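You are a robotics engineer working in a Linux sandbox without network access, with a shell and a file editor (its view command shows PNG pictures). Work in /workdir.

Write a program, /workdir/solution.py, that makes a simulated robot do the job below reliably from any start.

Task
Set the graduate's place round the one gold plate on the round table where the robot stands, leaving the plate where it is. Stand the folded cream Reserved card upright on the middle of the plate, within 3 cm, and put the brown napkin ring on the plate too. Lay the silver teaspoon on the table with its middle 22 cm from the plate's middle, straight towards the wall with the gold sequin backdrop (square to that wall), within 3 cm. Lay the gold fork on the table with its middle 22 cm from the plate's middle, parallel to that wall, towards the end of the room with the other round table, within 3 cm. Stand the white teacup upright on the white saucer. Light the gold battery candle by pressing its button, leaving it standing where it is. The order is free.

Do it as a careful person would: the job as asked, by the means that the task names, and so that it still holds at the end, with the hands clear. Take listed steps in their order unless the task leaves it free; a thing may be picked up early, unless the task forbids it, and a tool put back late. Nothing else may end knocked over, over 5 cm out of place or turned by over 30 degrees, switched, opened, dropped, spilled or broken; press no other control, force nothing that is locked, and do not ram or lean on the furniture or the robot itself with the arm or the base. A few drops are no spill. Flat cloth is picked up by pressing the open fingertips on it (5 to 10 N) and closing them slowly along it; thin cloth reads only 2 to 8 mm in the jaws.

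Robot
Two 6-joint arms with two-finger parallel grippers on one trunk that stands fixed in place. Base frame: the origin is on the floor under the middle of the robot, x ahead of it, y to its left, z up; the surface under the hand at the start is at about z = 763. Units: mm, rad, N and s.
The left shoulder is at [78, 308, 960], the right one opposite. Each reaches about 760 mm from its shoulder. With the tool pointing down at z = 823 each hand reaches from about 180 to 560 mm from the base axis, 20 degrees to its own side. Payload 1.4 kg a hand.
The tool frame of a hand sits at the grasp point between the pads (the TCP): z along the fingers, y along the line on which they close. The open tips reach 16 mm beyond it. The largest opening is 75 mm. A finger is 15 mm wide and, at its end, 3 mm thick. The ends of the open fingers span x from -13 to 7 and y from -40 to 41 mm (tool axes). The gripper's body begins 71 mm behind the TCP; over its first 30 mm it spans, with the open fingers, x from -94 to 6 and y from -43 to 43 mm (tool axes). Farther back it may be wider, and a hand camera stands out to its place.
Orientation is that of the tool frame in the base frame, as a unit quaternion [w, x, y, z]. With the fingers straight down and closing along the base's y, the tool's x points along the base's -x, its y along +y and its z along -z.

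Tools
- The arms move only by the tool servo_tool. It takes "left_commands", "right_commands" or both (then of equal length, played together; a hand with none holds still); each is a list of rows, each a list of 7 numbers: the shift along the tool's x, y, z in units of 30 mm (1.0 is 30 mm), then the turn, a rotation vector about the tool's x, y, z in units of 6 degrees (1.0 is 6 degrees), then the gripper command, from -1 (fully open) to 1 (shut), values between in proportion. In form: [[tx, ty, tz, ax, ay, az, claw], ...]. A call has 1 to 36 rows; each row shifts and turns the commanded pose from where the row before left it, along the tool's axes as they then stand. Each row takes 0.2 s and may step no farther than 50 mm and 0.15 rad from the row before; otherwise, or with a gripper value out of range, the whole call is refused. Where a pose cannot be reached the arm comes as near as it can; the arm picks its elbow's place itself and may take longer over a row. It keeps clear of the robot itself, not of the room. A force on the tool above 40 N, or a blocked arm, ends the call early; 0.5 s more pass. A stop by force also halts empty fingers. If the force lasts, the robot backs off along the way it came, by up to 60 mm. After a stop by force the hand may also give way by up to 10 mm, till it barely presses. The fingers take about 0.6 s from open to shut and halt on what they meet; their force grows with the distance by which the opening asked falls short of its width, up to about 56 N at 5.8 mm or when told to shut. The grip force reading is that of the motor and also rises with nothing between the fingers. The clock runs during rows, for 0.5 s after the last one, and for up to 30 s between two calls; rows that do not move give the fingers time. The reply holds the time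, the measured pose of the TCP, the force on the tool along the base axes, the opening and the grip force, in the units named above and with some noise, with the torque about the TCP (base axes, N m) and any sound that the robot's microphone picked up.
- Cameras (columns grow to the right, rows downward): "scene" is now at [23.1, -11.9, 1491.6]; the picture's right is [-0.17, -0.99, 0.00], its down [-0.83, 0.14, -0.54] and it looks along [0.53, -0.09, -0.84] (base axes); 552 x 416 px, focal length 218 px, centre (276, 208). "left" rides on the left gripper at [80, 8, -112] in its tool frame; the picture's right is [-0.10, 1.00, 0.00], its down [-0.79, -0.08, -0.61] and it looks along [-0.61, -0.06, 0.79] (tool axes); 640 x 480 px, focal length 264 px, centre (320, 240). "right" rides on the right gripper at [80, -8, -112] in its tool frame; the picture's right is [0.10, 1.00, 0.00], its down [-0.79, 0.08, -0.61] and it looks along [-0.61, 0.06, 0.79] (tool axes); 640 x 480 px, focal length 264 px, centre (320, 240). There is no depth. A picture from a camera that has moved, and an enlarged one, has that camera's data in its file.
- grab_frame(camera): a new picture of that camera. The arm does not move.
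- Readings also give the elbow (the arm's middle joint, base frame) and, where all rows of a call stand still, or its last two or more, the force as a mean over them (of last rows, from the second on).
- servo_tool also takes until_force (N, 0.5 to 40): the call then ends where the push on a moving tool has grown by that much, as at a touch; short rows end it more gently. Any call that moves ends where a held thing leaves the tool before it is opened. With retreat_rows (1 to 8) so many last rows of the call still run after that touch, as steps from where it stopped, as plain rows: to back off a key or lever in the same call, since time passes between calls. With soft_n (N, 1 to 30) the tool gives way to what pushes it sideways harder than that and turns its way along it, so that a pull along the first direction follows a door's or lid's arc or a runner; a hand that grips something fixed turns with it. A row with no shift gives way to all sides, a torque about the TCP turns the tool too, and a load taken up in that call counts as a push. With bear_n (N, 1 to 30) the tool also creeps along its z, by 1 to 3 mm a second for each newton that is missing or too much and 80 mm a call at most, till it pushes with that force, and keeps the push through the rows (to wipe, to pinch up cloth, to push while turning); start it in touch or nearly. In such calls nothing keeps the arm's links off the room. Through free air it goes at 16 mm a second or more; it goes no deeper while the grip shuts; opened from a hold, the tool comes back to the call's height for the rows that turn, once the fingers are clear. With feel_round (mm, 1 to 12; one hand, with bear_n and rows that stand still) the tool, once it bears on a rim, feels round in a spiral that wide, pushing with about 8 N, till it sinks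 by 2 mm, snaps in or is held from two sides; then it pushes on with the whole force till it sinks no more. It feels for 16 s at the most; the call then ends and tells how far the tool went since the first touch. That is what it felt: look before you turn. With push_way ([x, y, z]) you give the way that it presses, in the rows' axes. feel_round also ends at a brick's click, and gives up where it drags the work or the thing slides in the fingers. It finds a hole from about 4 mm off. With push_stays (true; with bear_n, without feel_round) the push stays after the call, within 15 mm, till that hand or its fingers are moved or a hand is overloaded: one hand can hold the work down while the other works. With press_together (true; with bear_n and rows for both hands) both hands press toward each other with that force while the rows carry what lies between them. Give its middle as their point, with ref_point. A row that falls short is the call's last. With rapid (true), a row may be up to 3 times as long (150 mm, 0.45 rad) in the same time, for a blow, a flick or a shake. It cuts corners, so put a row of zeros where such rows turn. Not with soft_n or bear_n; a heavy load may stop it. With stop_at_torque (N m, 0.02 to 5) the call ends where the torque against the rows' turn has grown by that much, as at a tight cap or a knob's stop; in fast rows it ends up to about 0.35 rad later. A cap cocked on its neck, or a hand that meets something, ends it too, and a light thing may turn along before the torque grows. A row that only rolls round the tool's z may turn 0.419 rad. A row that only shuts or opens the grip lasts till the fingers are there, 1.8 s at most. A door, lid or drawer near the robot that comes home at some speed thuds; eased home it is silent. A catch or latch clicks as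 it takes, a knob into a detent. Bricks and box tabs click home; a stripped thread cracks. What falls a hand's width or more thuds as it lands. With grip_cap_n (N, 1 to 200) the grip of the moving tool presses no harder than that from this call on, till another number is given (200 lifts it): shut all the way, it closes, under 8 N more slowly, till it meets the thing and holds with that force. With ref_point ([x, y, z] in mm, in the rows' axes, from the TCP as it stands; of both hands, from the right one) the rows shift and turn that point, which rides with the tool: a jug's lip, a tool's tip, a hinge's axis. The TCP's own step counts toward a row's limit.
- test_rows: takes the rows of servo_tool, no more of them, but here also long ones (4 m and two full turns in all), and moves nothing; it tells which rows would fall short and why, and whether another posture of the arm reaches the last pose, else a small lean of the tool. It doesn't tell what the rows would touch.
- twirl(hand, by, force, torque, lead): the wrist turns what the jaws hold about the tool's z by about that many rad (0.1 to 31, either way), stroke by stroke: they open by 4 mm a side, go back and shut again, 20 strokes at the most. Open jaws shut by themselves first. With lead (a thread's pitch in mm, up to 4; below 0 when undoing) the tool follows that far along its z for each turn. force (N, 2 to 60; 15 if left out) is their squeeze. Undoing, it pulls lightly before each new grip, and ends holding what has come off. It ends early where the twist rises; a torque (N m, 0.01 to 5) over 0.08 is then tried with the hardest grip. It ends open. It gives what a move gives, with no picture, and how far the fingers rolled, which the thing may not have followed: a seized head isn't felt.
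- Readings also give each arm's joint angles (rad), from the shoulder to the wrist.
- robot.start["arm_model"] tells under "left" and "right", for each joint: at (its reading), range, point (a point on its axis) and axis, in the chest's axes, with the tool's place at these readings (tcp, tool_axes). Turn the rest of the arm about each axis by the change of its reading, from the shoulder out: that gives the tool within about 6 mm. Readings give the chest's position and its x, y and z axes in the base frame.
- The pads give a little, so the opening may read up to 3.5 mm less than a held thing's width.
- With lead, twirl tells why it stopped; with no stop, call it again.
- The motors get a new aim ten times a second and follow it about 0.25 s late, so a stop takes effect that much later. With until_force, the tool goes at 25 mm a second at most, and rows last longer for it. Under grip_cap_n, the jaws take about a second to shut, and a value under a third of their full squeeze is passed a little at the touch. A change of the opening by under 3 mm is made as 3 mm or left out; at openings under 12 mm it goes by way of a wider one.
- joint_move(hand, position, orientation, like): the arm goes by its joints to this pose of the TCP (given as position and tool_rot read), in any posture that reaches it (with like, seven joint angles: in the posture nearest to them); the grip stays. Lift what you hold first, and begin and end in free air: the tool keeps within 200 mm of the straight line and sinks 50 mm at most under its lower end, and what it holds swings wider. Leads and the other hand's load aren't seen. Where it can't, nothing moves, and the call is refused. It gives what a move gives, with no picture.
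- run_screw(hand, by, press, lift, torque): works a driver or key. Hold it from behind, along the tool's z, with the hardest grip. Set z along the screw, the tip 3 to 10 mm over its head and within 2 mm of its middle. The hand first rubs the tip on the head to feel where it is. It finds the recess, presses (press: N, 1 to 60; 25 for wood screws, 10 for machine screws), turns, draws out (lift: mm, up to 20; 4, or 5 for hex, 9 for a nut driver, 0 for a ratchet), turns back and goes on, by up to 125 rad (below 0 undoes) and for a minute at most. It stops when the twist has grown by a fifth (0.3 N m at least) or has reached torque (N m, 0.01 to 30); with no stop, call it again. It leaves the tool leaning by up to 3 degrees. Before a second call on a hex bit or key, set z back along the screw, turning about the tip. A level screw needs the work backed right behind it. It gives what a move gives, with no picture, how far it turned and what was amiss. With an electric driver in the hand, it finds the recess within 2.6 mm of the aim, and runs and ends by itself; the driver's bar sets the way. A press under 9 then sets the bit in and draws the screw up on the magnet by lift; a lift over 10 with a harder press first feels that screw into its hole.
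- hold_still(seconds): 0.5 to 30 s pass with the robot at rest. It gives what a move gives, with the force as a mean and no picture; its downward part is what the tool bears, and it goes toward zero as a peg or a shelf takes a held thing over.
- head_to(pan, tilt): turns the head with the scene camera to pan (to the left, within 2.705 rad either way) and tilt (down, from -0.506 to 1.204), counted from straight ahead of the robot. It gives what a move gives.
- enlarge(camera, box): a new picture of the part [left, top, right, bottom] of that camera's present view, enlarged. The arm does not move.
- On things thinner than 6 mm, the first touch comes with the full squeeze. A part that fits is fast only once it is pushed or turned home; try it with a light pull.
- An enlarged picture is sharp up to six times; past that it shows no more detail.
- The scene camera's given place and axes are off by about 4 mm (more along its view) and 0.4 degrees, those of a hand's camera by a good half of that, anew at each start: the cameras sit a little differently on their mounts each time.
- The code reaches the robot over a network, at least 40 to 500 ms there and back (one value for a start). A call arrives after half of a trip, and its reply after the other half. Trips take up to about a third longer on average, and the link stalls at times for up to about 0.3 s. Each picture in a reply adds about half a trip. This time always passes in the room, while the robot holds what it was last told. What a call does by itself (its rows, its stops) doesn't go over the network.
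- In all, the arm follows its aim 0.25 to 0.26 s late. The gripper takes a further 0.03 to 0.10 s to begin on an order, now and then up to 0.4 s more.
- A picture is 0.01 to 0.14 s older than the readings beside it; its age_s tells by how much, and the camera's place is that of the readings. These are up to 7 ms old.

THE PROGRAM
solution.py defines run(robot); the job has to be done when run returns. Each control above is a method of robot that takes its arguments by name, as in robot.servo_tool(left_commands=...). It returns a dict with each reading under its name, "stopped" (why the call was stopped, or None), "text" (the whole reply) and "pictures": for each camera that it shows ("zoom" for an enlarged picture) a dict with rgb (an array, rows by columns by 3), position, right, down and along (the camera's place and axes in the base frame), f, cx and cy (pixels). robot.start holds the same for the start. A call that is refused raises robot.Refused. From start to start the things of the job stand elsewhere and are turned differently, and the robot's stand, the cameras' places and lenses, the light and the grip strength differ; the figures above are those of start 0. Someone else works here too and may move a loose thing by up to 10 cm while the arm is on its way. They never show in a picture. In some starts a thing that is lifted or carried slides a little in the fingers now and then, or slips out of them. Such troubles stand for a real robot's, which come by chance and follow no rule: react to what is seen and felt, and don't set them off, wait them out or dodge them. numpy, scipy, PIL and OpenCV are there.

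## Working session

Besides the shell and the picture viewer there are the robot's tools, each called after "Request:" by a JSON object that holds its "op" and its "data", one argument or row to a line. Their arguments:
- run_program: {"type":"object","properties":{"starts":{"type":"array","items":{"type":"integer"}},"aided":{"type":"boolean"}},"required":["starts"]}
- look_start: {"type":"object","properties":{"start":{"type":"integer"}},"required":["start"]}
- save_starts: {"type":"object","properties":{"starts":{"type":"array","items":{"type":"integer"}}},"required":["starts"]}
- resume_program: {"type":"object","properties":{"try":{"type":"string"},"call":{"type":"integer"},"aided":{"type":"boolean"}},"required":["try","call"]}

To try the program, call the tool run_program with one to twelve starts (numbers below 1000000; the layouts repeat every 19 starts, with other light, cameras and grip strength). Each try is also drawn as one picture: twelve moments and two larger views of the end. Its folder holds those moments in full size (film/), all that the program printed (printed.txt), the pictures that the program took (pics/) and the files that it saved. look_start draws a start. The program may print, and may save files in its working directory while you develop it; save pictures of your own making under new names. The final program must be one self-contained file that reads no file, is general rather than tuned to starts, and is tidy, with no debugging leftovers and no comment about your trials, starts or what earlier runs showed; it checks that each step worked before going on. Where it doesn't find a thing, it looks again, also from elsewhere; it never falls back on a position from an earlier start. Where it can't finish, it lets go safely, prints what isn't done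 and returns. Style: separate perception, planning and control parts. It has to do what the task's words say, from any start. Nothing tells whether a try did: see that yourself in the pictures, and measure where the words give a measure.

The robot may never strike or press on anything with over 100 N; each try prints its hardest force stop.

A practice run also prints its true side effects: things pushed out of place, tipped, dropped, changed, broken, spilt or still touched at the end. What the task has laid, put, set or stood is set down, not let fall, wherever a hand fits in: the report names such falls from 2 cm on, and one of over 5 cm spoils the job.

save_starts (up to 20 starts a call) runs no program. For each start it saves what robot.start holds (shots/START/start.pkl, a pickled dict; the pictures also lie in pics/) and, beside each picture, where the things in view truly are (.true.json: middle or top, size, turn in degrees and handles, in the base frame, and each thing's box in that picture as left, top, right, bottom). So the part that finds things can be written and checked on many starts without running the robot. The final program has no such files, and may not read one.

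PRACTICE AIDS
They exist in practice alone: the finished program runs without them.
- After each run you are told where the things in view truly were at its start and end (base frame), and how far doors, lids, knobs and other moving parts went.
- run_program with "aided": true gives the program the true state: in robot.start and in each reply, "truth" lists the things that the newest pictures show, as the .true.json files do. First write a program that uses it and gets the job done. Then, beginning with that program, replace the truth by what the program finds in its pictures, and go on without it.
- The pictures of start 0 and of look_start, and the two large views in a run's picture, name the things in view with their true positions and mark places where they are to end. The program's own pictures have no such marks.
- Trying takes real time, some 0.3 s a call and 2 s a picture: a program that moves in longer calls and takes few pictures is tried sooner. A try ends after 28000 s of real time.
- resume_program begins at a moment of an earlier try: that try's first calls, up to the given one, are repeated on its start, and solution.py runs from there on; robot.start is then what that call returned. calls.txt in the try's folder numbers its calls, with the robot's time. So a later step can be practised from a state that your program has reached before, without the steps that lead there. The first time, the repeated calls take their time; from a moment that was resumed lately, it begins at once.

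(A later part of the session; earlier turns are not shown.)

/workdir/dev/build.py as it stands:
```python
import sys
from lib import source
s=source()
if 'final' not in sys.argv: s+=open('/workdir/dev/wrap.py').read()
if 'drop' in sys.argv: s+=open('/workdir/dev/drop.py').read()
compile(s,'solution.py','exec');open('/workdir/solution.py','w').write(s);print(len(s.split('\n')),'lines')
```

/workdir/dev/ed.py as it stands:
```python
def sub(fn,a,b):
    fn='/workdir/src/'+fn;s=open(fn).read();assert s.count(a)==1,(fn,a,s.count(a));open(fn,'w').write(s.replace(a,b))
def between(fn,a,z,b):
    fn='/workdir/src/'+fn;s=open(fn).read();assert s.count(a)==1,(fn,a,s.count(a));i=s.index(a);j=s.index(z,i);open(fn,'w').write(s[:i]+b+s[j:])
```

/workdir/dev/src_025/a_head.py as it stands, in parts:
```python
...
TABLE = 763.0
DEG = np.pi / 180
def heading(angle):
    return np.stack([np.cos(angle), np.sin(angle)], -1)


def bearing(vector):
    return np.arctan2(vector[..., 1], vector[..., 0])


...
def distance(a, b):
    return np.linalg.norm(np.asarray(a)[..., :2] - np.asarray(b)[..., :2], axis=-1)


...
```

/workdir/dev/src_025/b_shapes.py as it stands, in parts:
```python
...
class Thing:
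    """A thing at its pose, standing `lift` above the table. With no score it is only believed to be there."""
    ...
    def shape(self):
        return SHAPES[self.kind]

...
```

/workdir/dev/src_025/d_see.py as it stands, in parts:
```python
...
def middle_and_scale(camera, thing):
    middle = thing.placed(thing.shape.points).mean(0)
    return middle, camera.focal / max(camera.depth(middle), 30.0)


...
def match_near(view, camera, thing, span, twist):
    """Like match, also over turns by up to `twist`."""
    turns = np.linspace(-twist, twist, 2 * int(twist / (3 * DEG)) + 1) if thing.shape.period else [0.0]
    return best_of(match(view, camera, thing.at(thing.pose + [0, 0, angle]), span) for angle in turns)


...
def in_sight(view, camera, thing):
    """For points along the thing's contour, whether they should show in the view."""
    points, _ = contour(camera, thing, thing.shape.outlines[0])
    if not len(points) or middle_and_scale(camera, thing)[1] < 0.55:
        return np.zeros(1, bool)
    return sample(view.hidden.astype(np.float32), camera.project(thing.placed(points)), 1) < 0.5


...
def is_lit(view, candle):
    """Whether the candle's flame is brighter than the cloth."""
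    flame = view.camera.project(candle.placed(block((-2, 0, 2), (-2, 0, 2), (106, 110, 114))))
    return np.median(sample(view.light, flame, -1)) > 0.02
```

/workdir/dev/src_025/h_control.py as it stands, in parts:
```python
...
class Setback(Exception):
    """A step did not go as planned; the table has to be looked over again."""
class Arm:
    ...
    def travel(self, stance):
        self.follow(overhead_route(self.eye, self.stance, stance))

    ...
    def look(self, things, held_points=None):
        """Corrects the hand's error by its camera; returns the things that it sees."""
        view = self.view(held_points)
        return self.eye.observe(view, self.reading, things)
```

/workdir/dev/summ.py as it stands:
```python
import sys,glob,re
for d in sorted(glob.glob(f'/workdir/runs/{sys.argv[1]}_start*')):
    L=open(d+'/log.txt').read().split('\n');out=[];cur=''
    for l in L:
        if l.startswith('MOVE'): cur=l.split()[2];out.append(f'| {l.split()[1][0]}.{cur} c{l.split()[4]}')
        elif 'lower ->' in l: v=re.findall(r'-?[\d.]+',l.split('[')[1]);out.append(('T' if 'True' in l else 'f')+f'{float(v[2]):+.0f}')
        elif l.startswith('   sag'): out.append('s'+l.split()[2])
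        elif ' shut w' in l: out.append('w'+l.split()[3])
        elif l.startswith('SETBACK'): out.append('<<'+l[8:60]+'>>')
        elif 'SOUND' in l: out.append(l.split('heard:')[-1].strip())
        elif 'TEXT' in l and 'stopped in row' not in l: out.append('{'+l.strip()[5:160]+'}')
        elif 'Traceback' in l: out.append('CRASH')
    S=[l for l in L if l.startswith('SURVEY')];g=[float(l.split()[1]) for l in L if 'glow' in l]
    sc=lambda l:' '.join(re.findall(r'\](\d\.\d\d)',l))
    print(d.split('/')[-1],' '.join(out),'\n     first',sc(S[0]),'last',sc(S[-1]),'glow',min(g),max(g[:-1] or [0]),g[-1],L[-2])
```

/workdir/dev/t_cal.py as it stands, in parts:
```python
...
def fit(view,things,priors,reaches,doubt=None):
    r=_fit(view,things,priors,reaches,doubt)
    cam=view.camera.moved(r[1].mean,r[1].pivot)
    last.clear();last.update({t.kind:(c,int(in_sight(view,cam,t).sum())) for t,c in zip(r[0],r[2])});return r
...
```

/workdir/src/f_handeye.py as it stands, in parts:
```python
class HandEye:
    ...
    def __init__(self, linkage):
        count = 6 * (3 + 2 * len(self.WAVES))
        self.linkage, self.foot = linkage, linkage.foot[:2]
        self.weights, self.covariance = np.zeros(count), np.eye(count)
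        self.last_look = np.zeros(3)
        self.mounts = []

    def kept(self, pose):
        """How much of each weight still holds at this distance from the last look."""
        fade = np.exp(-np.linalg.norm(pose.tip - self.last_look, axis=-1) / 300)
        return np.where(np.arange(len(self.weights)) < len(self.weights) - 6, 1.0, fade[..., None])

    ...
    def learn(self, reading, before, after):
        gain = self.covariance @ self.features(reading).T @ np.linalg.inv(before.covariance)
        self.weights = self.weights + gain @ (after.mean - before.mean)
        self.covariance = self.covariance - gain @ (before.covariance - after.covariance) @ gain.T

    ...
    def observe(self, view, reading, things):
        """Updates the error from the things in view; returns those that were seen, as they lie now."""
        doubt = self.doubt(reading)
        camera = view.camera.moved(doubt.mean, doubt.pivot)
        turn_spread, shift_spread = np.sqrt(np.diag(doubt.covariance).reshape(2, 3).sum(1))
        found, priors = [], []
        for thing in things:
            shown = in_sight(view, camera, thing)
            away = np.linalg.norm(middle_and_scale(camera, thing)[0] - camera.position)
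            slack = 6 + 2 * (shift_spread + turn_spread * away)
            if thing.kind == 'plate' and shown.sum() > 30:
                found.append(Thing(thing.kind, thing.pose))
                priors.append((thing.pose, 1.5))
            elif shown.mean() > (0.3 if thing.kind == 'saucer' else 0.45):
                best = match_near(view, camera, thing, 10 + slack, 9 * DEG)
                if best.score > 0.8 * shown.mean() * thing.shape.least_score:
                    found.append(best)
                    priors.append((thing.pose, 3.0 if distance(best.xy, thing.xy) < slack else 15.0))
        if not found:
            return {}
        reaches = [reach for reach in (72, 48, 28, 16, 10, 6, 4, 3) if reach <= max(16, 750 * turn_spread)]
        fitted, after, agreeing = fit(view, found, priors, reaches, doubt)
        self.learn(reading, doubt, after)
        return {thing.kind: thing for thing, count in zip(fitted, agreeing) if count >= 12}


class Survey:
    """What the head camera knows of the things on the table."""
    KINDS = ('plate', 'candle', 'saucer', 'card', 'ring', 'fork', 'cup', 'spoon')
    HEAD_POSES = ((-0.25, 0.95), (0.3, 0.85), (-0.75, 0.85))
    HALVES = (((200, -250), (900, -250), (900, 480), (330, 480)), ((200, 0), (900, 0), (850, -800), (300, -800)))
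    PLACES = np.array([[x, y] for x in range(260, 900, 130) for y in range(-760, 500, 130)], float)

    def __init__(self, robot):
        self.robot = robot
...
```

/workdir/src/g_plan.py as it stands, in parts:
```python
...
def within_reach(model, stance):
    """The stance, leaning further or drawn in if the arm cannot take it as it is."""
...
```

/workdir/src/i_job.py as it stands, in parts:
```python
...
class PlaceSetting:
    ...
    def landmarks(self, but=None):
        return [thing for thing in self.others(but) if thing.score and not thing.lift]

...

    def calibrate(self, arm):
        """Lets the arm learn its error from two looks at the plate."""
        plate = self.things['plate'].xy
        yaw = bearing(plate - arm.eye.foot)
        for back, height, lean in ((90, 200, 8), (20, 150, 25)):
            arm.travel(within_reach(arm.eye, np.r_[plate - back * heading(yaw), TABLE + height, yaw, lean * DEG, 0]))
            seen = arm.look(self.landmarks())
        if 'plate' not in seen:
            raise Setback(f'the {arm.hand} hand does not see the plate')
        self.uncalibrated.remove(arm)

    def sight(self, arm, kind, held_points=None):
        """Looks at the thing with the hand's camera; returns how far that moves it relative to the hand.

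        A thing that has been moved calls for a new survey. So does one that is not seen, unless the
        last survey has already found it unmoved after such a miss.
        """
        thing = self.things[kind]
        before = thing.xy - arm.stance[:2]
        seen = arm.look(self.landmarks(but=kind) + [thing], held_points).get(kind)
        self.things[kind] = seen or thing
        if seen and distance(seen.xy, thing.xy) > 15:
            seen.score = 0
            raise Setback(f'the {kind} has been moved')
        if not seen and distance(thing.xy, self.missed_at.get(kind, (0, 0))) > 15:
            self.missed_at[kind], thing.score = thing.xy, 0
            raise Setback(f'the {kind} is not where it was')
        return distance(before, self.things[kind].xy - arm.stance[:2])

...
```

```bash
cd /workdir/dev; python3 - <<'E'
from ed import *
sub('f_handeye.py','''        count = 6 * (3 + 2 * len(self.WAVES))
        self.linkage, self.foot = linkage, linkage.foot[:2]
        self.weights, self.covariance = np.zeros(count), np.eye(count)
        self.last_look = np.zeros(3)
        self.mounts = []
''','''        self.linkage, self.foot = linkage, linkage.foot[:2]
        self.mounts = []
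        self.forget()

    def forget(self):
        count = 6 * (3 + 2 * len(self.WAVES))
        self.weights, self.covariance = np.zeros(count), np.eye(count)
        self.last_look = np.zeros(3)
''')
between('f_handeye.py','        found, priors = [], []','class Survey:','''        sightings = []
        for thing in things:
            shown = in_sight(view, camera, thing)
            away = np.linalg.norm(middle_and_scale(camera, thing)[0] - camera.position)
            slack = 6 + 2 * (shift_spread + turn_spread * away)
            if thing.kind == 'plate' and shown.sum() > 30:
                sightings.append((Thing(thing.kind, thing.pose), (thing.pose, 1.5), 0.6 * shown.sum()))
            elif shown.mean() > (0.3 if thing.kind == 'saucer' else 0.45):
                best = match_near(view, camera, thing, 10 + slack, 9 * DEG)
                if best.score > 0.8 * shown.mean() * thing.shape.least_score:
                    sightings.append((best, (thing.pose, 3.0 if distance(best.xy, thing.xy) < slack else 15.0), 12))
        if not sightings:
            return {}
        found, priors, needed = zip(*sightings)
        reaches = [reach for reach in (72, 48, 28, 16, 10, 6, 4, 3) if reach <= max(16, 750 * turn_spread)]
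        fitted, after, agreeing = fit(view, found, priors, reaches, doubt)
        self.learn(reading, doubt, after)
        return {thing.kind: thing for thing, count, least in zip(fitted, agreeing, needed) if count >= least}


''')
between('i_job.py','    def calibrate(self, arm):','    def sight(','''    def calibrate(self, arm):
        """Lets the arm learn its error afresh: from the plate alone, which cannot be mistaken, then from all it sees."""
        plate = self.things['plate']
        yaw, higher = bearing(plate.xy - arm.eye.foot), 12 * (self.tries[arm.hand] - 1)
        arm.eye.forget()
        for back, height, lean, things in ((90, 200, 8, [plate]), (20, 150, 25, self.landmarks())):
            stance = np.r_[plate.xy - back * heading(yaw), TABLE + height + higher, yaw, lean * DEG, 0]
            arm.travel(within_reach(arm.eye, stance))
            if 'plate' not in arm.look(things):
                raise Setback(f'the {arm.hand} hand does not see the plate')
        self.uncalibrated.remove(arm)

''')
E
sed -i 's/a,b=last.get(.plate.,(0,1));/a,b=last.get("plate",(0,1));out+=" MISS" if i<2 and "plate" not in seen else "";/' t_cal.py
(python3 t_cal.py 031 016 > cal_a.txt &  python3 t_cal.py 025 017 > cal_b.txt; wait); grep -c MISS cal_a.txt cal_b.txt; cat cal_a.txt cal_b.txt | sort -k5,5n | head -3;  cat cal_a.txt cal_b.txt | sort -k15,15n | head -3; python3 build.py
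```

```text
cal_a.txt:0
cal_b.txt:0
031_start196 r | t5.8 0.74 n1 inn 2.7 12 d 2.8  8 | t2.1 0.95 n4 inn 2.7  5 d 0.4  3 | t1.7 0.90 n4 inn 0.8  4 d 0.0  0
017_start58 r | t5.8 0.79 n1 inn 4.3 19 d 3.6 10 | t2.2 0.92 n3 inn 3.4  5 d 1.0  7 | t0.9 0.85 n2 inn 0.5  2 d 0.2  0
025_start70 r | t5.8 0.82 n1 inn 2.2  6 d 0.8  2 | t2.1 0.94 n3 inn 0.7  2 d 0.1  0 | t2.7 0.94 n4 inn 0.9  5 d 0.2  2
016_start43 l | t5.8 0.93 n1 inn 2.6 13 d 0.9  1 | t1.9 0.81 n2 inn 1.5  3 d 0.1  0 | t2.8 0.63 n4 inn 0.9  8 d 0.4  1
016_start51 l | t5.8 0.94 n1 inn 2.2  2 d 2.5  3 | t1.9 0.81 n3 inn 2.2  5 d 0.3  1 | t2.4 0.63 n4 inn 1.1  4 d 0.1  0
017_start55 l | t5.8 0.95 n1 inn 1.7 10 d 0.5  0 | t1.9 0.82 n2 inn 0.5  2 d 0.1  0 | t2.7 0.39 n3 inn 0.8  8 d 0.2  1
1622 lines
```

```bash
cd /workdir/dev; python3 - <<'E'
from ed import *
sub('i_job.py','''        arm.eye.forget()
        for back''','''        for back''')
sub('i_job.py','''            if 'plate' not in arm.look(things):
''','''            if 'plate' not in arm.look(things):
                arm.eye.forget()
''')
sub('i_job.py','"""Lets the arm learn its error afresh: from the plate alone, which cannot be mistaken, then from all it sees."""','"""Lets the arm learn its error: from the plate alone, which cannot be mistaken, then from all that it sees."""')
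E
grep -h "glow" ../runs/0[1-3]*/log.txt | awk '{print $2}' | sort -n | uniq -c | tr '\n' ';'
```

```text
      1 -0.25;      8 -0.24;     24 -0.23;     90 -0.22;    182 -0.21;    198 -0.20;    160 -0.19;     91 -0.18;     27 -0.17;     15 -0.16;      1 -0.15;      1 0.16;      1 0.23;      1 0.26;      1 0.27;      2 0.30;      1 0.31;      1 0.32;      1 0.34;      1 0.35;      4 0.36;      6 0.37;      6 0.38;     13 0.39;     18 0.40;     18 0.41;      9 0.42;     10 0.43;     20 0.44;     14 0.45;      2 0.46;      5 0.47;      1 0.48;
```

```bash
cd /workdir/dev; python3 - <<'E'
from ed import *
sub('d_see.py','''"""Whether the candle's flame is brighter than the cloth."""''','''"""Whether the candle's flame is at least about as bright as the cloth."""''')
sub('d_see.py','-1)) > 0.02','-1)) > -0.03')
E
python3 build.py
```

```text
1622 lines
```

Request:
{"op": "run_program", "data": {
  "starts": [192,195,156,144,151,77,78,79,80,81,82,83]
}}

```text
start 192: the program ran to its end; ended at 417 s after 298 calls; force stops 0; side effects: none; picture: runs/032_start192/film.png
truly, at the start (base frame, mm): table card middle [523.0, 56.0, 791.0], turned 0.0 degrees; charger top [396.0, -141.0, 767.0], turned -135.0 degrees; teaspoon middle [382.0, -382.0, 770.0], turned 0.0 degrees; front round table top [990.0, -141.0, 763.0], turned -135.0 degrees; fork middle [496.0, 278.0, 771.0], turned 0.0 degrees; napkin ring middle [612.0, 185.0, 777.0], turned 73.0 degrees; teacup middle [456.0, -602.0, 794.0], turned -116.0 degrees; gold candle button middle [596.0, -134.0, 858.0], slid to -0.0 (shut 0.0, open 2.0); charger plate middle [396.0, -141.0, 772.0], turned -135.0 degrees; battery candle middle [615.0, -134.0, 825.0], turned -90.0 degrees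; saucer middle [614.0, -409.0, 773.0], turned -25.0 degrees
truly, at the end (base frame, mm): table card middle [396.0, -145.0, 795.0], turned 60.0 degrees; charger top [396.0, -141.0, 767.0], turned -135.0 degrees; teaspoon middle [552.0, -296.0, 770.0], turned 19.0 degrees; fork middle [557.0, 11.0, 771.0], turned -31.0 degrees; napkin ring middle [348.0, -101.0, 781.0], turned 66.0 degrees; teacup middle [611.0, -417.0, 800.0], turned -115.0 degrees; saucer top [614.0, -409.0, 769.0], turned -25.0 degrees; gold candle button middle [596.0, -134.0, 858.0], slid to -0.0 (shut 0.0, open 2.0)
truly, parts that move: gold candle button slides from 0 (shut) to 2 (open) mm: -0 at the start, -0 to 0.4 on the way, -0 at the end
Setback: the right arm was stopped: stopped in row 8 (right hand): the held thing left the tool; the commanded pose is now the measured one.
Setback: the right arm was stopped: stopped in row 6 (right hand): the held thing left the tool; the commanded pose is now the measured one.
The place is set.

start 195: the program ran to its end; ended at 318 s after 244 calls; force stops 0; side effects: none; picture: runs/032_start195/film.png
truly, at the start (base frame, mm): table card middle [516.0, 55.0, 791.0], turned 0.0 degrees; charger top [396.0, -212.0, 767.0], turned -135.0 degrees; teaspoon middle [355.0, -525.0, 770.0], turned 0.0 degrees; front round table top [990.0, -212.0, 763.0], turned -135.0 degrees; fork middle [441.0, 214.0, 771.0], turned 0.0 degrees; napkin ring middle [665.0, 158.0, 777.0], turned -50.0 degrees; teacup middle [473.0, -659.0, 794.0], turned -125.0 degrees; saucer top [664.0, -529.0, 769.0], turned 150.0 degrees; gold candle button middle [596.0, -205.0, 858.0], slid to -0.0 (shut 0.0, open 2.0); charger plate middle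 [396.0, -212.0, 772.0], turned -135.0 degrees; battery candle middle [615.0, -205.0, 825.0], turned -90.0 degrees
truly, at the end (base frame, mm): table card middle [398.0, -211.0, 795.0], turned 60.0 degrees; charger top [396.0, -212.0, 767.0], turned -135.0 degrees; teaspoon middle [550.0, -369.0, 770.0], turned 19.0 degrees; front round table top [990.0, -212.0, 763.0], turned -135.0 degrees; fork middle [553.0, -58.0, 771.0], turned -41.0 degrees; napkin ring middle [336.0, -192.0, 781.0], turned -50.0 degrees; teacup middle [662.0, -537.0, 800.0], turned -132.0 degrees; saucer top [664.0, -529.0, 769.0], turned 150.0 degrees; gold candle button middle [596.0, -205.0, 858.0], slid to -0.0 (shut 0.0, open 2.0)
truly, parts that move: gold candle button slides from 0 (shut) to 2 (open) mm: -0 at the start, -0 to 1.8 on the way, -0 at the end
The place is set.

start 156: the program ran to its end; ended at 344 s after 256 calls; force stops 0; side effects: none; picture: runs/032_start156/film.png
truly, at the start (base frame, mm): table card middle [568.0, 87.0, 791.0], turned 0.0 degrees; charger top [431.0, -106.0, 767.0], turned -135.0 degrees; teaspoon middle [417.0, -346.0, 770.0], turned 0.0 degrees; front round table top [1025.0, -106.0, 763.0], turned -135.0 degrees; fork middle [496.0, 277.0, 771.0], turned 0.0 degrees; napkin ring middle [663.0, 202.0, 777.0], turned -163.0 degrees; teacup middle [495.0, -545.0, 794.0], turned 172.0 degrees; gold candle button middle [632.0, -99.0, 858.0], slid to -0.0 (shut 0.0, open 2.0); charger plate middle [431.0, -106.0, 772.0], turned -135.0 degrees; battery candle middle [651.0, -99.0, 825.0], turned -90.0 degrees
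truly, at the end (base frame, mm): table card middle [435.0, -99.0, 795.0], turned 50.0 degrees; charger top [431.0, -106.0, 767.0], turned -135.0 degrees; teaspoon middle [588.0, -260.0, 770.0], turned 19.0 degrees; front round table top [1025.0, -106.0, 763.0], turned -135.0 degrees; fork middle [589.0, 49.0, 771.0], turned -40.0 degrees; napkin ring middle [389.0, -62.0, 781.0], turned 171.0 degrees; teacup middle [655.0, -398.0, 800.0], turned 174.0 degrees; gold candle button middle [632.0, -99.0, 858.0], slid to -0.0 (shut 0.0, open 2.0)
truly, parts that move: gold candle button slides from 0 (shut) to 2 (open) mm: -0 at the start, -0 to 0.3 on the way, -0 at the end
Setback: the ring is not where it was.
The place is set.

start 144: the program ran to its end; ended at 453 s after 291 calls; force stops 0; side effects: none; picture: runs/032_start144/film.png
truly, at the start (base frame, mm): table card middle [538.0, 120.0, 791.0], turned 0.0 degrees; charger top [431.0, -106.0, 767.0], turned -135.0 degrees; teaspoon middle [417.0, -346.0, 770.0], turned 0.0 degrees; front round table top [1025.0, -106.0, 763.0], turned -135.0 degrees; fork middle [587.0, 313.0, 771.0], turned 0.0 degrees; napkin ring middle [684.0, 202.0, 777.0], turned -28.0 degrees; teacup middle [518.0, -554.0, 794.0], turned 140.0 degrees; gold candle button middle [632.0, -99.0, 858.0], slid to -0.0 (shut 0.0, open 2.0); charger plate middle [431.0, -106.0, 772.0], turned -135.0 degrees; saucer middle [650.0, -401.0, 773.0], turned 128.0 degrees; battery candle middle [651.0, -99.0, 825.0], turned -90.0 degrees
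truly, at the end (base frame, mm): table card middle [432.0, -102.0, 795.0], turned -101.0 degrees; charger top [431.0, -106.0, 767.0], turned -135.0 degrees; teaspoon middle [587.0, -261.0, 770.0], turned 19.0 degrees; front round table top [1025.0, -106.0, 763.0], turned -135.0 degrees; fork middle [589.0, 48.0, 771.0], turned -41.0 degrees; napkin ring middle [372.0, -87.0, 781.0], turned -26.0 degrees; teacup middle [645.0, -394.0, 800.0], turned 139.0 degrees; saucer top [650.0, -401.0, 769.0], turned 128.0 degrees; gold candle button middle [632.0, -99.0, 858.0], slid to -0.0 (shut 0.0, open 2.0)
truly, parts that move: gold candle button slides from 0 (shut) to 2 (open) mm: -0 at the start, -0 to 0.9 on the way, -0 at the end
Setback: the left arm was stopped: stopped in row 18 (left hand): the held thing left the tool; the commanded pose is now the measured one.
Setback: the left arm was stopped: stopped in row 13 (left hand): the held thing left the tool; the commanded pose is now the measured one.
The place is set.

start 151: the program ran to its end; ended at 421 s after 256 calls; force stops 0; side effects: none; picture: runs/032_start151/film.png
truly, at the start (base frame, mm): table card middle [554.0, 71.0, 791.0], turned 0.0 degrees; charger top [396.0, -141.0, 767.0], turned -135.0 degrees; teaspoon middle [369.0, -468.0, 770.0], turned 0.0 degrees; front round table top [990.0, -141.0, 763.0], turned -135.0 degrees; fork middle [437.0, 253.0, 771.0], turned 0.0 degrees; napkin ring middle [626.0, 146.0, 777.0], turned -62.0 degrees; teacup middle [472.0, -614.0, 794.0], turned -126.0 degrees; charger plate middle [396.0, -141.0, 772.0], turned -135.0 degrees; battery candle middle [615.0, -134.0, 825.0], turned -90.0 degrees; saucer middle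 [622.0, -481.0, 773.0], turned 34.0 degrees
truly, at the end (base frame, mm): table card middle [404.0, -136.0, 795.0], turned 60.0 degrees; charger top [396.0, -141.0, 767.0], turned -135.0 degrees; teaspoon middle [555.0, -296.0, 770.0], turned 19.0 degrees; fork middle [550.0, 14.0, 771.0], turned -30.0 degrees; napkin ring middle [335.0, -120.0, 781.0], turned -59.0 degrees; teacup middle [612.0, -487.0, 800.0], turned -132.0 degrees; saucer top [622.0, -481.0, 769.0], turned 34.0 degrees; gold candle button middle [597.0, -134.0, 858.0], slid to -0.0 (shut 0.0, open 2.0)
truly, parts that move: gold candle button slides from 0 (shut) to 2 (open) mm: -0 at the start, -0 to 0.7 on the way, -0 at the end
Setback: the cup is not where it was.
The place is set.

start 77: the program ran to its end; ended at 462 s after 407 calls; force stops 0; side effects: teacup tipped; teacup was let fall 3 cm into its place; picture: runs/032_start77/film.png
truly, at the start (base frame, mm): table card middle [488.0, 45.0, 791.0], turned 0.0 degrees; charger top [361.0, -177.0, 767.0], turned -135.0 degrees; teaspoon middle [347.0, -417.0, 770.0], turned 0.0 degrees; front round table top [955.0, -177.0, 763.0], turned -135.0 degrees; fork middle [496.0, 253.0, 771.0], turned 0.0 degrees; napkin ring middle [633.0, 156.0, 777.0], turned -17.0 degrees; teacup middle [497.0, -646.0, 794.0], turned -62.0 degrees; charger plate middle [361.0, -177.0, 772.0], turned -135.0 degrees; battery candle middle [580.0, -170.0, 825.0], turned -90.0 degrees; saucer middle [590.0, -468.0, 773.0], turned -35.0 degrees
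truly, at the end (base frame, mm): table card middle [362.0, -178.0, 795.0], turned 60.0 degrees; charger top [361.0, -177.0, 767.0], turned -135.0 degrees; teaspoon middle [521.0, -331.0, 770.0], turned 20.0 degrees; fork middle [515.0, -21.0, 771.0], turned -31.0 degrees; napkin ring middle [311.0, -135.0, 781.0], turned -14.0 degrees; teacup middle [626.0, -476.0, 801.0], turned -25.0 degrees; saucer top [590.0, -468.0, 769.0], turned -36.0 degrees; gold candle button middle [563.0, -170.0, 858.0], slid to -0.0 (shut 0.0, open 2.0)
truly, parts that move: gold candle button slides from 0 (shut) to 2 (open) mm: -0 at the start, -0 to 1.6 on the way, -0 at the end
Setback: the right arm was stopped: stopped in row 8 (right hand): the held thing left the tool; the commanded pose is now the measured one.
Setback: the left arm was stopped: stopped in row 7 (left hand): the held thing left the tool; the commanded pose is now the measured one.
Setback: the right arm was stopped: stopped in row 8 (right hand): the held thing left the tool; the commanded pose is now the measured one.
Not done: cup.

start 78: the program ran to its end; ended at 334 s after 258 calls; force stops 0; side effects: none; picture: runs/032_start78/film.png
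truly, at the start (base frame, mm): table card middle [523.0, 56.0, 791.0], turned 0.0 degrees; charger top [396.0, -141.0, 767.0], turned -135.0 degrees; teaspoon middle [382.0, -382.0, 770.0], turned 0.0 degrees; front round table top [990.0, -141.0, 763.0], turned -135.0 degrees; fork middle [496.0, 278.0, 771.0], turned 0.0 degrees; napkin ring middle [612.0, 185.0, 777.0], turned 73.0 degrees; teacup middle [456.0, -602.0, 794.0], turned -116.0 degrees; gold candle button middle [596.0, -134.0, 858.0], slid to -0.0 (shut 0.0, open 2.0); charger plate middle [396.0, -141.0, 772.0], turned -135.0 degrees; battery candle middle [615.0, -134.0, 825.0], turned -90.0 degrees
truly, at the end (base frame, mm): table card middle [402.0, -136.0, 795.0], turned 60.0 degrees; charger top [396.0, -141.0, 767.0], turned -135.0 degrees; teaspoon middle [552.0, -297.0, 770.0], turned 20.0 degrees; front round table top [990.0, -141.0, 763.0], turned -135.0 degrees; fork middle [556.0, 11.0, 771.0], turned -30.0 degrees; napkin ring middle [339.0, -120.0, 781.0], turned 74.0 degrees; teacup middle [614.0, -417.0, 800.0], turned -116.0 degrees; saucer top [614.0, -409.0, 769.0], turned -25.0 degrees; gold candle button middle [596.0, -134.0, 858.0], slid to -0.0 (shut 0.0, open 2.0)
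truly, parts that move: gold candle button slides from 0 (shut) to 2 (open) mm: -0 at the start, -0 to 1.1 on the way, -0 at the end
Setback: the fork is not where it was.
The place is set.

start 79: the program ran to its end; ended at 338 s after 252 calls; force stops 0; side effects: none; picture: runs/032_start79/film.png
truly, at the start (base frame, mm): table card middle [460.0, 53.0, 791.0], turned 0.0 degrees; charger top [361.0, -177.0, 767.0], turned -135.0 degrees; teaspoon middle [306.0, -460.0, 770.0], turned 0.0 degrees; front round table top [955.0, -177.0, 763.0], turned -135.0 degrees; fork middle [532.0, 222.0, 771.0], turned 0.0 degrees; napkin ring middle [643.0, 156.0, 777.0], turned 4.0 degrees; teacup middle [465.0, -593.0, 794.0], turned 71.0 degrees; gold candle button middle [561.0, -170.0, 858.0], slid to -0.0 (shut 0.0, open 2.0); charger plate middle [361.0, -177.0, 772.0], turned -135.0 degrees; battery candle middle [580.0, -170.0, 825.0], turned -90.0 degrees; saucer middle [568.0, -419.0, 773.0], turned 152.0 degrees
truly, at the end (base frame, mm): table card middle [360.0, -175.0, 795.0], turned 70.0 degrees; charger top [361.0, -177.0, 767.0], turned -135.0 degrees; teaspoon middle [519.0, -333.0, 770.0], turned 29.0 degrees; front round table top [955.0, -177.0, 763.0], turned -135.0 degrees; fork middle [519.0, -25.0, 771.0], turned -31.0 degrees; napkin ring middle [313.0, -134.0, 781.0], turned 2.0 degrees; teacup middle [574.0, -413.0, 800.0], turned 76.0 degrees; saucer top [568.0, -419.0, 769.0], turned 152.0 degrees; gold candle button middle [561.0, -170.0, 858.0], slid to -0.0 (shut 0.0, open 2.0)
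truly, parts that move: gold candle button slides from 0 (shut) to 2 (open) mm: -0 at the start, -0 to 0.6 on the way, -0 at the end
Setback: the fork is not where it was.
The place is set.

start 80: the program ran to its end; ended at 461 s after 268 calls; force stops 0; side effects: none; picture: runs/032_start80/film.png
truly, at the start (base frame, mm): table card middle [568.0, 87.0, 791.0], turned 0.0 degrees; charger top [431.0, -106.0, 767.0], turned -135.0 degrees; teaspoon middle [417.0, -346.0, 770.0], turned 0.0 degrees; front round table top [1025.0, -106.0, 763.0], turned -135.0 degrees; fork middle [496.0, 276.0, 771.0], turned 0.0 degrees; napkin ring middle [663.0, 202.0, 777.0], turned -163.0 degrees; teacup middle [494.0, -546.0, 794.0], turned 172.0 degrees; gold candle button middle [632.0, -99.0, 858.0], slid to -0.0 (shut 0.0, open 2.0); charger plate middle [431.0, -106.0, 772.0], turned -135.0 degrees; battery candle middle [651.0, -99.0, 825.0], turned -90.0 degrees; saucer middle [666.0, -397.0, 773.0], turned 146.0 degrees
truly, at the end (base frame, mm): table card middle [435.0, -108.0, 795.0], turned -110.0 degrees; charger top [431.0, -106.0, 767.0], turned -135.0 degrees; teaspoon middle [587.0, -262.0, 770.0], turned 20.0 degrees; front round table top [1025.0, -106.0, 763.0], turned -135.0 degrees; fork middle [589.0, 48.0, 771.0], turned -41.0 degrees; napkin ring middle [372.0, -84.0, 781.0], turned -161.0 degrees; teacup middle [659.0, -396.0, 800.0], turned 173.0 degrees; saucer top [666.0, -397.0, 769.0], turned 146.0 degrees; gold candle button middle [632.0, -99.0, 858.0], slid to -0.0 (shut 0.0, open 2.0)
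truly, parts that move: gold candle button slides from 0 (shut) to 2 (open) mm: -0 at the start, -0 to 1 on the way, -0 at the end
Setback: the left arm was stopped: stopped in row 8 (left hand): the held thing left the tool; the commanded pose is now the measured one.
The place is set.

start 81: the program ran to its end; ended at 431 s after 258 calls; force stops 0; side effects: none; picture: runs/032_start81/film.png
truly, at the start (base frame, mm): table card middle [516.0, 55.0, 791.0], turned 0.0 degrees; charger top [396.0, -212.0, 767.0], turned -135.0 degrees; teaspoon middle [355.0, -525.0, 770.0], turned 0.0 degrees; front round table top [990.0, -212.0, 763.0], turned -135.0 degrees; fork middle [441.0, 214.0, 771.0], turned 0.0 degrees; napkin ring middle [665.0, 158.0, 777.0], turned -50.0 degrees; teacup middle [473.0, -659.0, 794.0], turned -125.0 degrees; gold candle button middle [596.0, -205.0, 858.0], slid to -0.0 (shut 0.0, open 2.0); charger plate middle [396.0, -212.0, 772.0], turned -135.0 degrees; battery candle middle [615.0, -205.0, 825.0], turned -90.0 degrees
truly, at the end (base frame, mm): table card middle [402.0, -207.0, 795.0], turned 60.0 degrees; charger top [396.0, -212.0, 767.0], turned -135.0 degrees; teaspoon middle [553.0, -367.0, 770.0], turned 20.0 degrees; front round table top [990.0, -212.0, 763.0], turned -135.0 degrees; fork middle [554.0, -58.0, 771.0], turned -41.0 degrees; napkin ring middle [345.0, -169.0, 781.0], turned -46.0 degrees; teacup middle [660.0, -537.0, 800.0], turned -132.0 degrees; saucer top [664.0, -530.0, 769.0], turned 150.0 degrees; gold candle button middle [597.0, -205.0, 858.0], slid to -0.0 (shut 0.0, open 2.0)
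truly, parts that move: gold candle button slides from 0 (shut) to 2 (open) mm: -0 at the start, -0 to 1.5 on the way, -0 at the end
Setback: the ring is not where it was.
The place is set.

start 82: the program ran to its end; ended at 369 s after 258 calls; force stops 0; side effects: none; picture: runs/032_start82/film.png
truly, at the start (base frame, mm): table card middle [577.0, 76.0, 791.0], turned 0.0 degrees; charger top [396.0, -141.0, 767.0], turned -135.0 degrees; teaspoon middle [382.0, -382.0, 770.0], turned 0.0 degrees; front round table top [990.0, -141.0, 763.0], turned -135.0 degrees; fork middle [469.0, 257.0, 771.0], turned 0.0 degrees; napkin ring middle [616.0, 221.0, 777.0], turned 1.0 degrees; teacup middle [495.0, -616.0, 794.0], turned -8.0 degrees; gold candle button middle [596.0, -134.0, 858.0], slid to -0.0 (shut 0.0, open 2.0); charger plate middle [396.0, -141.0, 772.0], turned -135.0 degrees; battery candle middle [615.0, -134.0, 825.0], turned -90.0 degrees; saucer middle [643.0, -406.0, 773.0], turned -40.0 degrees
truly, at the end (base frame, mm): table card middle [396.0, -143.0, 795.0], turned -110.0 degrees; charger top [396.0, -141.0, 767.0], turned -135.0 degrees; teaspoon middle [553.0, -294.0, 770.0], turned 20.0 degrees; fork middle [548.0, 16.0, 771.0], turned -30.0 degrees; napkin ring middle [333.0, -119.0, 781.0], turned -2.0 degrees; teacup middle [660.0, -409.0, 800.0], turned -6.0 degrees; saucer top [643.0, -406.0, 769.0], turned -41.0 degrees; gold candle button middle [596.0, -134.0, 858.0], slid to -0.0 (shut 0.0, open 2.0)
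truly, parts that move: gold candle button slides from 0 (shut) to 2 (open) mm: -0 at the start, -0 to 1.3 on the way, -0 at the end
Setback: the left arm was stopped: stopped in row 27 (left hand): the held thing left the tool; the commanded pose is now the measured one.
The place is set.

start 83: the program ran to its end; ended at 370 s after 244 calls; force stops 0; side effects: none; picture: runs/032_start83/film.png
truly, at the start (base frame, mm): table card middle [474.0, 78.0, 791.0], turned 0.0 degrees; charger top [396.0, -141.0, 767.0], turned -135.0 degrees; teaspoon middle [348.0, -440.0, 770.0], turned 0.0 degrees; front round table top [990.0, -141.0, 763.0], turned -135.0 degrees; fork middle [467.0, 324.0, 771.0], turned 0.0 degrees; napkin ring middle [624.0, 188.0, 777.0], turned 114.0 degrees; teacup middle [491.0, -566.0, 794.0], turned 155.0 degrees; gold candle button middle [596.0, -134.0, 858.0], slid to -0.0 (shut 0.0, open 2.0); charger plate middle [396.0, -141.0, 772.0], turned -135.0 degrees; battery candle middle [615.0, -134.0, 825.0], turned -90.0 degrees
truly, at the end (base frame, mm): table card middle [400.0, -141.0, 795.0], turned 70.0 degrees; charger top [396.0, -141.0, 767.0], turned -135.0 degrees; teaspoon middle [559.0, -296.0, 770.0], turned 19.0 degrees; front round table top [990.0, -141.0, 763.0], turned -135.0 degrees; fork middle [549.0, 13.0, 771.0], turned -31.0 degrees; napkin ring middle [338.0, -121.0, 781.0], turned 116.0 degrees; teacup middle [637.0, -461.0, 800.0], turned 163.0 degrees; saucer top [642.0, -462.0, 769.0], turned -29.0 degrees; gold candle button middle [596.0, -134.0, 858.0], slid to -0.0 (shut 0.0, open 2.0)
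truly, parts that move: gold candle button slides from 0 (shut) to 2 (open) mm: -0 at the start, -0 to 1.6 on the way, -0 at the end
The place is set.
```

```bash
cd /workdir/dev; python3 summ.py 032 | grep -v first | cut -c1-420; grep -n "MOVE right cup" -A42 ../runs/032_start77/log.txt | cut -c1-200 | head -60
```

```text
032_start144 | l.card c1.3 f-2 w18.8 <<the left arm was stopped: stopped in row 18 (left ha>> | l.card c0.8 f-0 w15.6 s0 <<the left arm was stopped: stopped in row 13 (left ha>> | r.card c0.0 f+0 w17.7 s0 T+0 | l.ring c1.2 f+1 w44.1 s0 T+0 | l.fork c0.5 T+1 w8.8 T+1 | r.spoon c0.2 T-2 w5.2 T-3 | r.cup c0.4 f-1 w4.6 s2 T-0 click T+0 
032_start151 | r.card c1.5 f-4 w17.7 s0 f-4 | l.ring c0.6 f-2 w45.0 s0 f-6 | l.fork c0.4 T+0 w9.0 T-1 | r.spoon c0.1 T-4 w5.1 T-3 | r.cup c0.2 <<the cup is not where it was>> | r.cup c0.2 f-1 w4.5 s0 T-3 click T+0 
032_start156 | r.card c1.5 f-2 w19.8 s0 f-5 | l.ring c1.2 <<the ring is not where it was>> | l.ring c1.7 f-3 w44.8 s0 f-5 | l.fork c0.5 T-0 w8.7 T-0 | r.spoon c0.2 T-2 w5.3 T-3 | r.cup c0.4 f+0 w3.8 s6 T+4 click T+0 
032_start192 | r.card c0.9 f-1 w16.8 <<the right arm was stopped: stopped in row 8 (right h>> | r.card c0.6 f-4 w19.1 s0 <<the right arm was stopped: stopped in row 6 (right h>> | r.card c0.3 f+1 w16.8 s0 T-3 | l.ring c0.7 f-1 w44.9 s2 T-2 | l.fork c0.4 T-1 w9.2 T-0 | r.spoon c0.1 T-3 w5.3 T-3 | r.cup c0.1 f+1 w5.0 s6 T+2 click T-1 
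032_start195 | r.card c1.2 f-6 w21.1 s0 f-4 | l.ring c1.0 f+1 w45.5 s0 T-3 | l.fork c0.6 T-1 w8.9 T+0 | r.spoon c0.1 T-0 w5.2 T-3 | r.cup c0.5 f-0 w5.2 s2 T+1 click T-2 
032_start77 | r.card c0.9 f-4 w17.4 <<the right arm was stopped: stopped in row 8 (right h>> | r.card c0.4 f-0 w15.8 s0 T-2 | l.ring c0.8 f-2 w44.5 <<the left arm was stopped: stopped in row 7 (left han>> | l.ring c0.5 f-3 w45.1 s0 f-4 | l.fork c0.3 T+0 w8.8 T-3 | r.spoon c0.1 T-4 w5.5 T-4 | r.cup c0.0 f-0 w3.6 s6 <<the right arm was stopped: stopped in row 8 (right h>> click T-1 
032_start78 | r.card c0.8 f+0 w16.4 s0 T-3 | l.ring c0.6 f-4 w45.2 s0 f-5 | l.fork c0.4 <<the fork is not where it was>> | l.fork c0.4 T-1 w9.4 T-1 | r.spoon c0.1 T-3 w5.2 T-3 | r.cup c0.1 f-1 w4.8 s2 T-1 click T-2 
032_start79 | r.card c0.8 f-1 w18.4 s0 f-5 | l.ring c1.7 f-3 w44.5 s0 f-5 | l.fork c0.4 <<the fork is not where it was>> | l.fork c0.4 T+1 w9.0 T+1 | r.spoon c2.3 T-1 w5.1 T-2 | r.cup c0.0 f-3 w4.6 s0 T-0 click T-1 
032_start80 | l.card c1.6 f+0 w15.5 s0 <<the left arm was stopped: stopped in row 8 (left han>> | r.card c0.4 f-0 w16.0 s0 T-1 | l.ring c0.8 f-2 w45.4 s0 f-5 | l.fork c0.5 T+1 w8.8 T+1 | r.spoon c0.2 T-3 w5.2 T-2 | r.cup c0.4 f-1 w4.0 s6 T+2 click T-0 
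032_start81 | r.card c1.3 f-1 w17.0 s0 T-3 | l.ring c1.0 <<the ring is not where it was>> | l.ring c0.6 f-4 w45.2 s0 f-6 | l.fork c0.6 T-1 w8.8 T-0 | r.spoon c0.1 T-2 w5.1 T-3 | r.cup c0.5 f-1 w5.1 s0 T+1 click T-2 
032_start82 | l.card c1.7 f-0 w16.5 <<the left arm was stopped: stopped in row 27 (left ha>> | l.card c0.6 f-1 w17.7 s0 T+5 | l.ring c0.5 f-1 w44.9 s0 f-5 | l.fork c0.4 T+2 w8.8 T+1 | r.spoon c0.1 T-0 w4.9 T-2 | r.cup c0.3 f-0 w4.4 s0 T-0 click T-1 
032_start83 | r.card c0.8 f-2 w17.9 s0 f-4 | l.ring c0.5 f-1 w44.3 s0 T-3 | l.fork c0.4 T+4 w8.4 T-1 | r.spoon c0.1 T-4 w5.5 f-4 | r.cup c0.3 f-2 w4.2 s2 T-1 click T-0 
223:MOVE right cup cost 0.0 [-17.6 -36.2  41.  340.   15.    7. ] [ 592.6 -460.   300. ]
224-    249 open w 36.3
225-    250 r at [ 449. -612.  880.  -80.   14.    7.] miss [-2.1  3.4 -4. ] lead [ 0.1 -0.5 -1.1  0.2] m 0.28 w 36.3
226-   look 252 innov [ 0.2 -0.1 -0.2 -0.9 -2.  -3.7] cup:0.64[-0.2  1. ]
227-    253 r at [ 455. -628.  843.  -82.   15.    7.] miss [ 1.2 -1.8  4.6] lead [-0.4  0.8 -0.2 -0.1] m 0.30 w 36.3
228-   look 255 innov [ 0.1 -0.1  0.2  1.2  1.   0.5] cup:0.63[-1.3 -1. ]
229-    256 r at [ 452. -628.  817.  -84.   15.    7.] miss [-0.1 -1.4  0.8] lead [-0.2  0.7  0.  -0.1] m 0.33 w 36.3
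230-    257 r at [ 453. -625.  812.  -84.   15.    7.] miss [ 0.3  0.9 -0.6] lead [ 0.1  0.8 -0.3  0.1] m 0.33 w 36.3
231-    258 r at [ 452. -627.  807.  -84.   15.    7.] miss [-0.6 -0.3 -1.3] lead [-0.1  0.7 -0.3  0.1] m 0.33 w 36.3
232-    259 r at [ 453. -625.  804.  -84.   15.    7.] miss [ 1.2  0.9 -0.2] lead [-0.   0.6  0.  -0.1] m 0.33 w 36.3
233-   lower -> False [ 1.2  0.9 -0.2]
234-    260 shut w 3.6 30.7 [ 453.9 -625.5  801.3  -83.4   15.1    7.2]
235-    261 r at [ 449. -622.  829.  -84.   14.    6.] miss [ -4.9   3.5 -12.8] lead [-0.  -1.9 -1.   0.1] m 0.30 w 3.6
236-    262 r at [ 453. -627.  845.  -83.   15.    7.] miss [-0.7 -1.9  2.5] lead [ 0.  -1.7 -0.8 -0.6] m 0.30 w 3.6
237-    263 r at [ 481. -575.  842.  -82.   15.    7.] miss [-2.7  1.5 -0.5] lead [ 0.  -0.9 -1.8  0.4] m 0.34 w 3.6
238-   sag 265 6
239-   TEXT 266 ['stopped in row 8 (right hand): the held thing left the tool; the commanded pose is now the measured one']
240-   STOP 266 stopped in row 8 (right hand): the held thing left the tool; the commanded pose is now the measured one
241-SETBACK the right arm was stopped: stopped in row 8 (right hand): the held thing left the tool; the commanded pose is now the measured one
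242-    268 open w 27.9
243-    269 r at [ 556. -465.  902.  -80.   16.    8.] miss [ 1.2 -0.3  3.9] lead [-0.   1.  -0.5  0.6] m 0.22 w 27.9
244-    270 r at [ 150. -549.  983.  -68.   14.    0.] miss [ 0.5  1.  -1.7] lead [-0.3 -0.8  0.8  0.1] m 0.42 w 27.9
245-   confirm 273 ring 0.21 [ 312.8 -126.6] -> (0.58, array([ 315.1, -129.3,   19.3]))
246-   confirm 274 cup 0.21 [ 580.  -416.3] -> None
247-   confirm 275 cup 0.20 [ 551.2 -459.6] -> None
248-   confirm 281 cup 0.19 [ 582.5 -415.2] -> None
249-   confirm 282 cup 0.18 [ 546.5 -453.7] -> None
250-   confirm 283 cup 0.12 [ 517.1 -253.3] -> None
251-   confirm 289 cup 0.19 [ 587.2 -424.2] -> None
252-   confirm 290 cup 0.19 [ 552.9 -464.6] -> None
253-   confirm 291 cup 0.12 [ 241.6 -543.9] -> None
254-   confirm 292 cup 0.12 [ 526.4 -266.1] -> None
255-SURVEY 292 plate[ 365 -170   -6]0.73 candle[ 583 -164 -180]0.85 saucer[ 593 -460  -17]0.79 card[ 368 -172   59]0.88 ring[ 315 -129   19]0.58 fork[518 -16 -31]0.66 cup[ 595 -462 -420]0.00 spoon[ 52
256-   glow -0.18
257-LIT 293 False
258-    294 open w 0.0
259-    295 r at [ 511. -134.  942.  -30.   50.   -0.] miss [-0.5 -0.3  0.9] lead [ 0.3  0.5 -0.1 -0. ] m 0.47 w 0.0
260-   look 297 innov [-0.   0.5  0.1 -0.1 -0.7  0.3] saucer:0.49[-0.2  0.4] spoon:0.35[-0.1 -0.4] candle:0.60[0.2 1.1]
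261-    298 r at [ 563. -164.  896.  -30.   50.    0.] miss [-0.7 -1.9  0.5] lead [-0.2  0.9 -1.  -0. ] m 0.47 w 0.0
262-   look 300 innov [ 0.   0.4  0.1 -0.6  0.4  0.8] saucer:0.46[-0.3  0.8] spoon:0.29[-0.  -1.1] candle:0.49[ 0.9 -0.6]
263-    301 r at [ 565. -163.  873.  -30.   50.   -0.] miss [1.1 0.4 0.5] lead [-0.2  0.7  0.4 -0.4] m 0.48 w 0.0
264-    302 r at [ 564. -164.  868.  -30.   50.   -0.] miss [-0.  -0.9 -1.1] lead [-0.2  0.6  0.4 -0.3] m 0.49 w 0.0
265-    303 r at [ 563. -162.  863.  -30.   50.   -0.] miss [-0.9  0.7 -1.2] lead [ 0.1  0.7  0.2 -0.2] m 0.49 w 0.0
```

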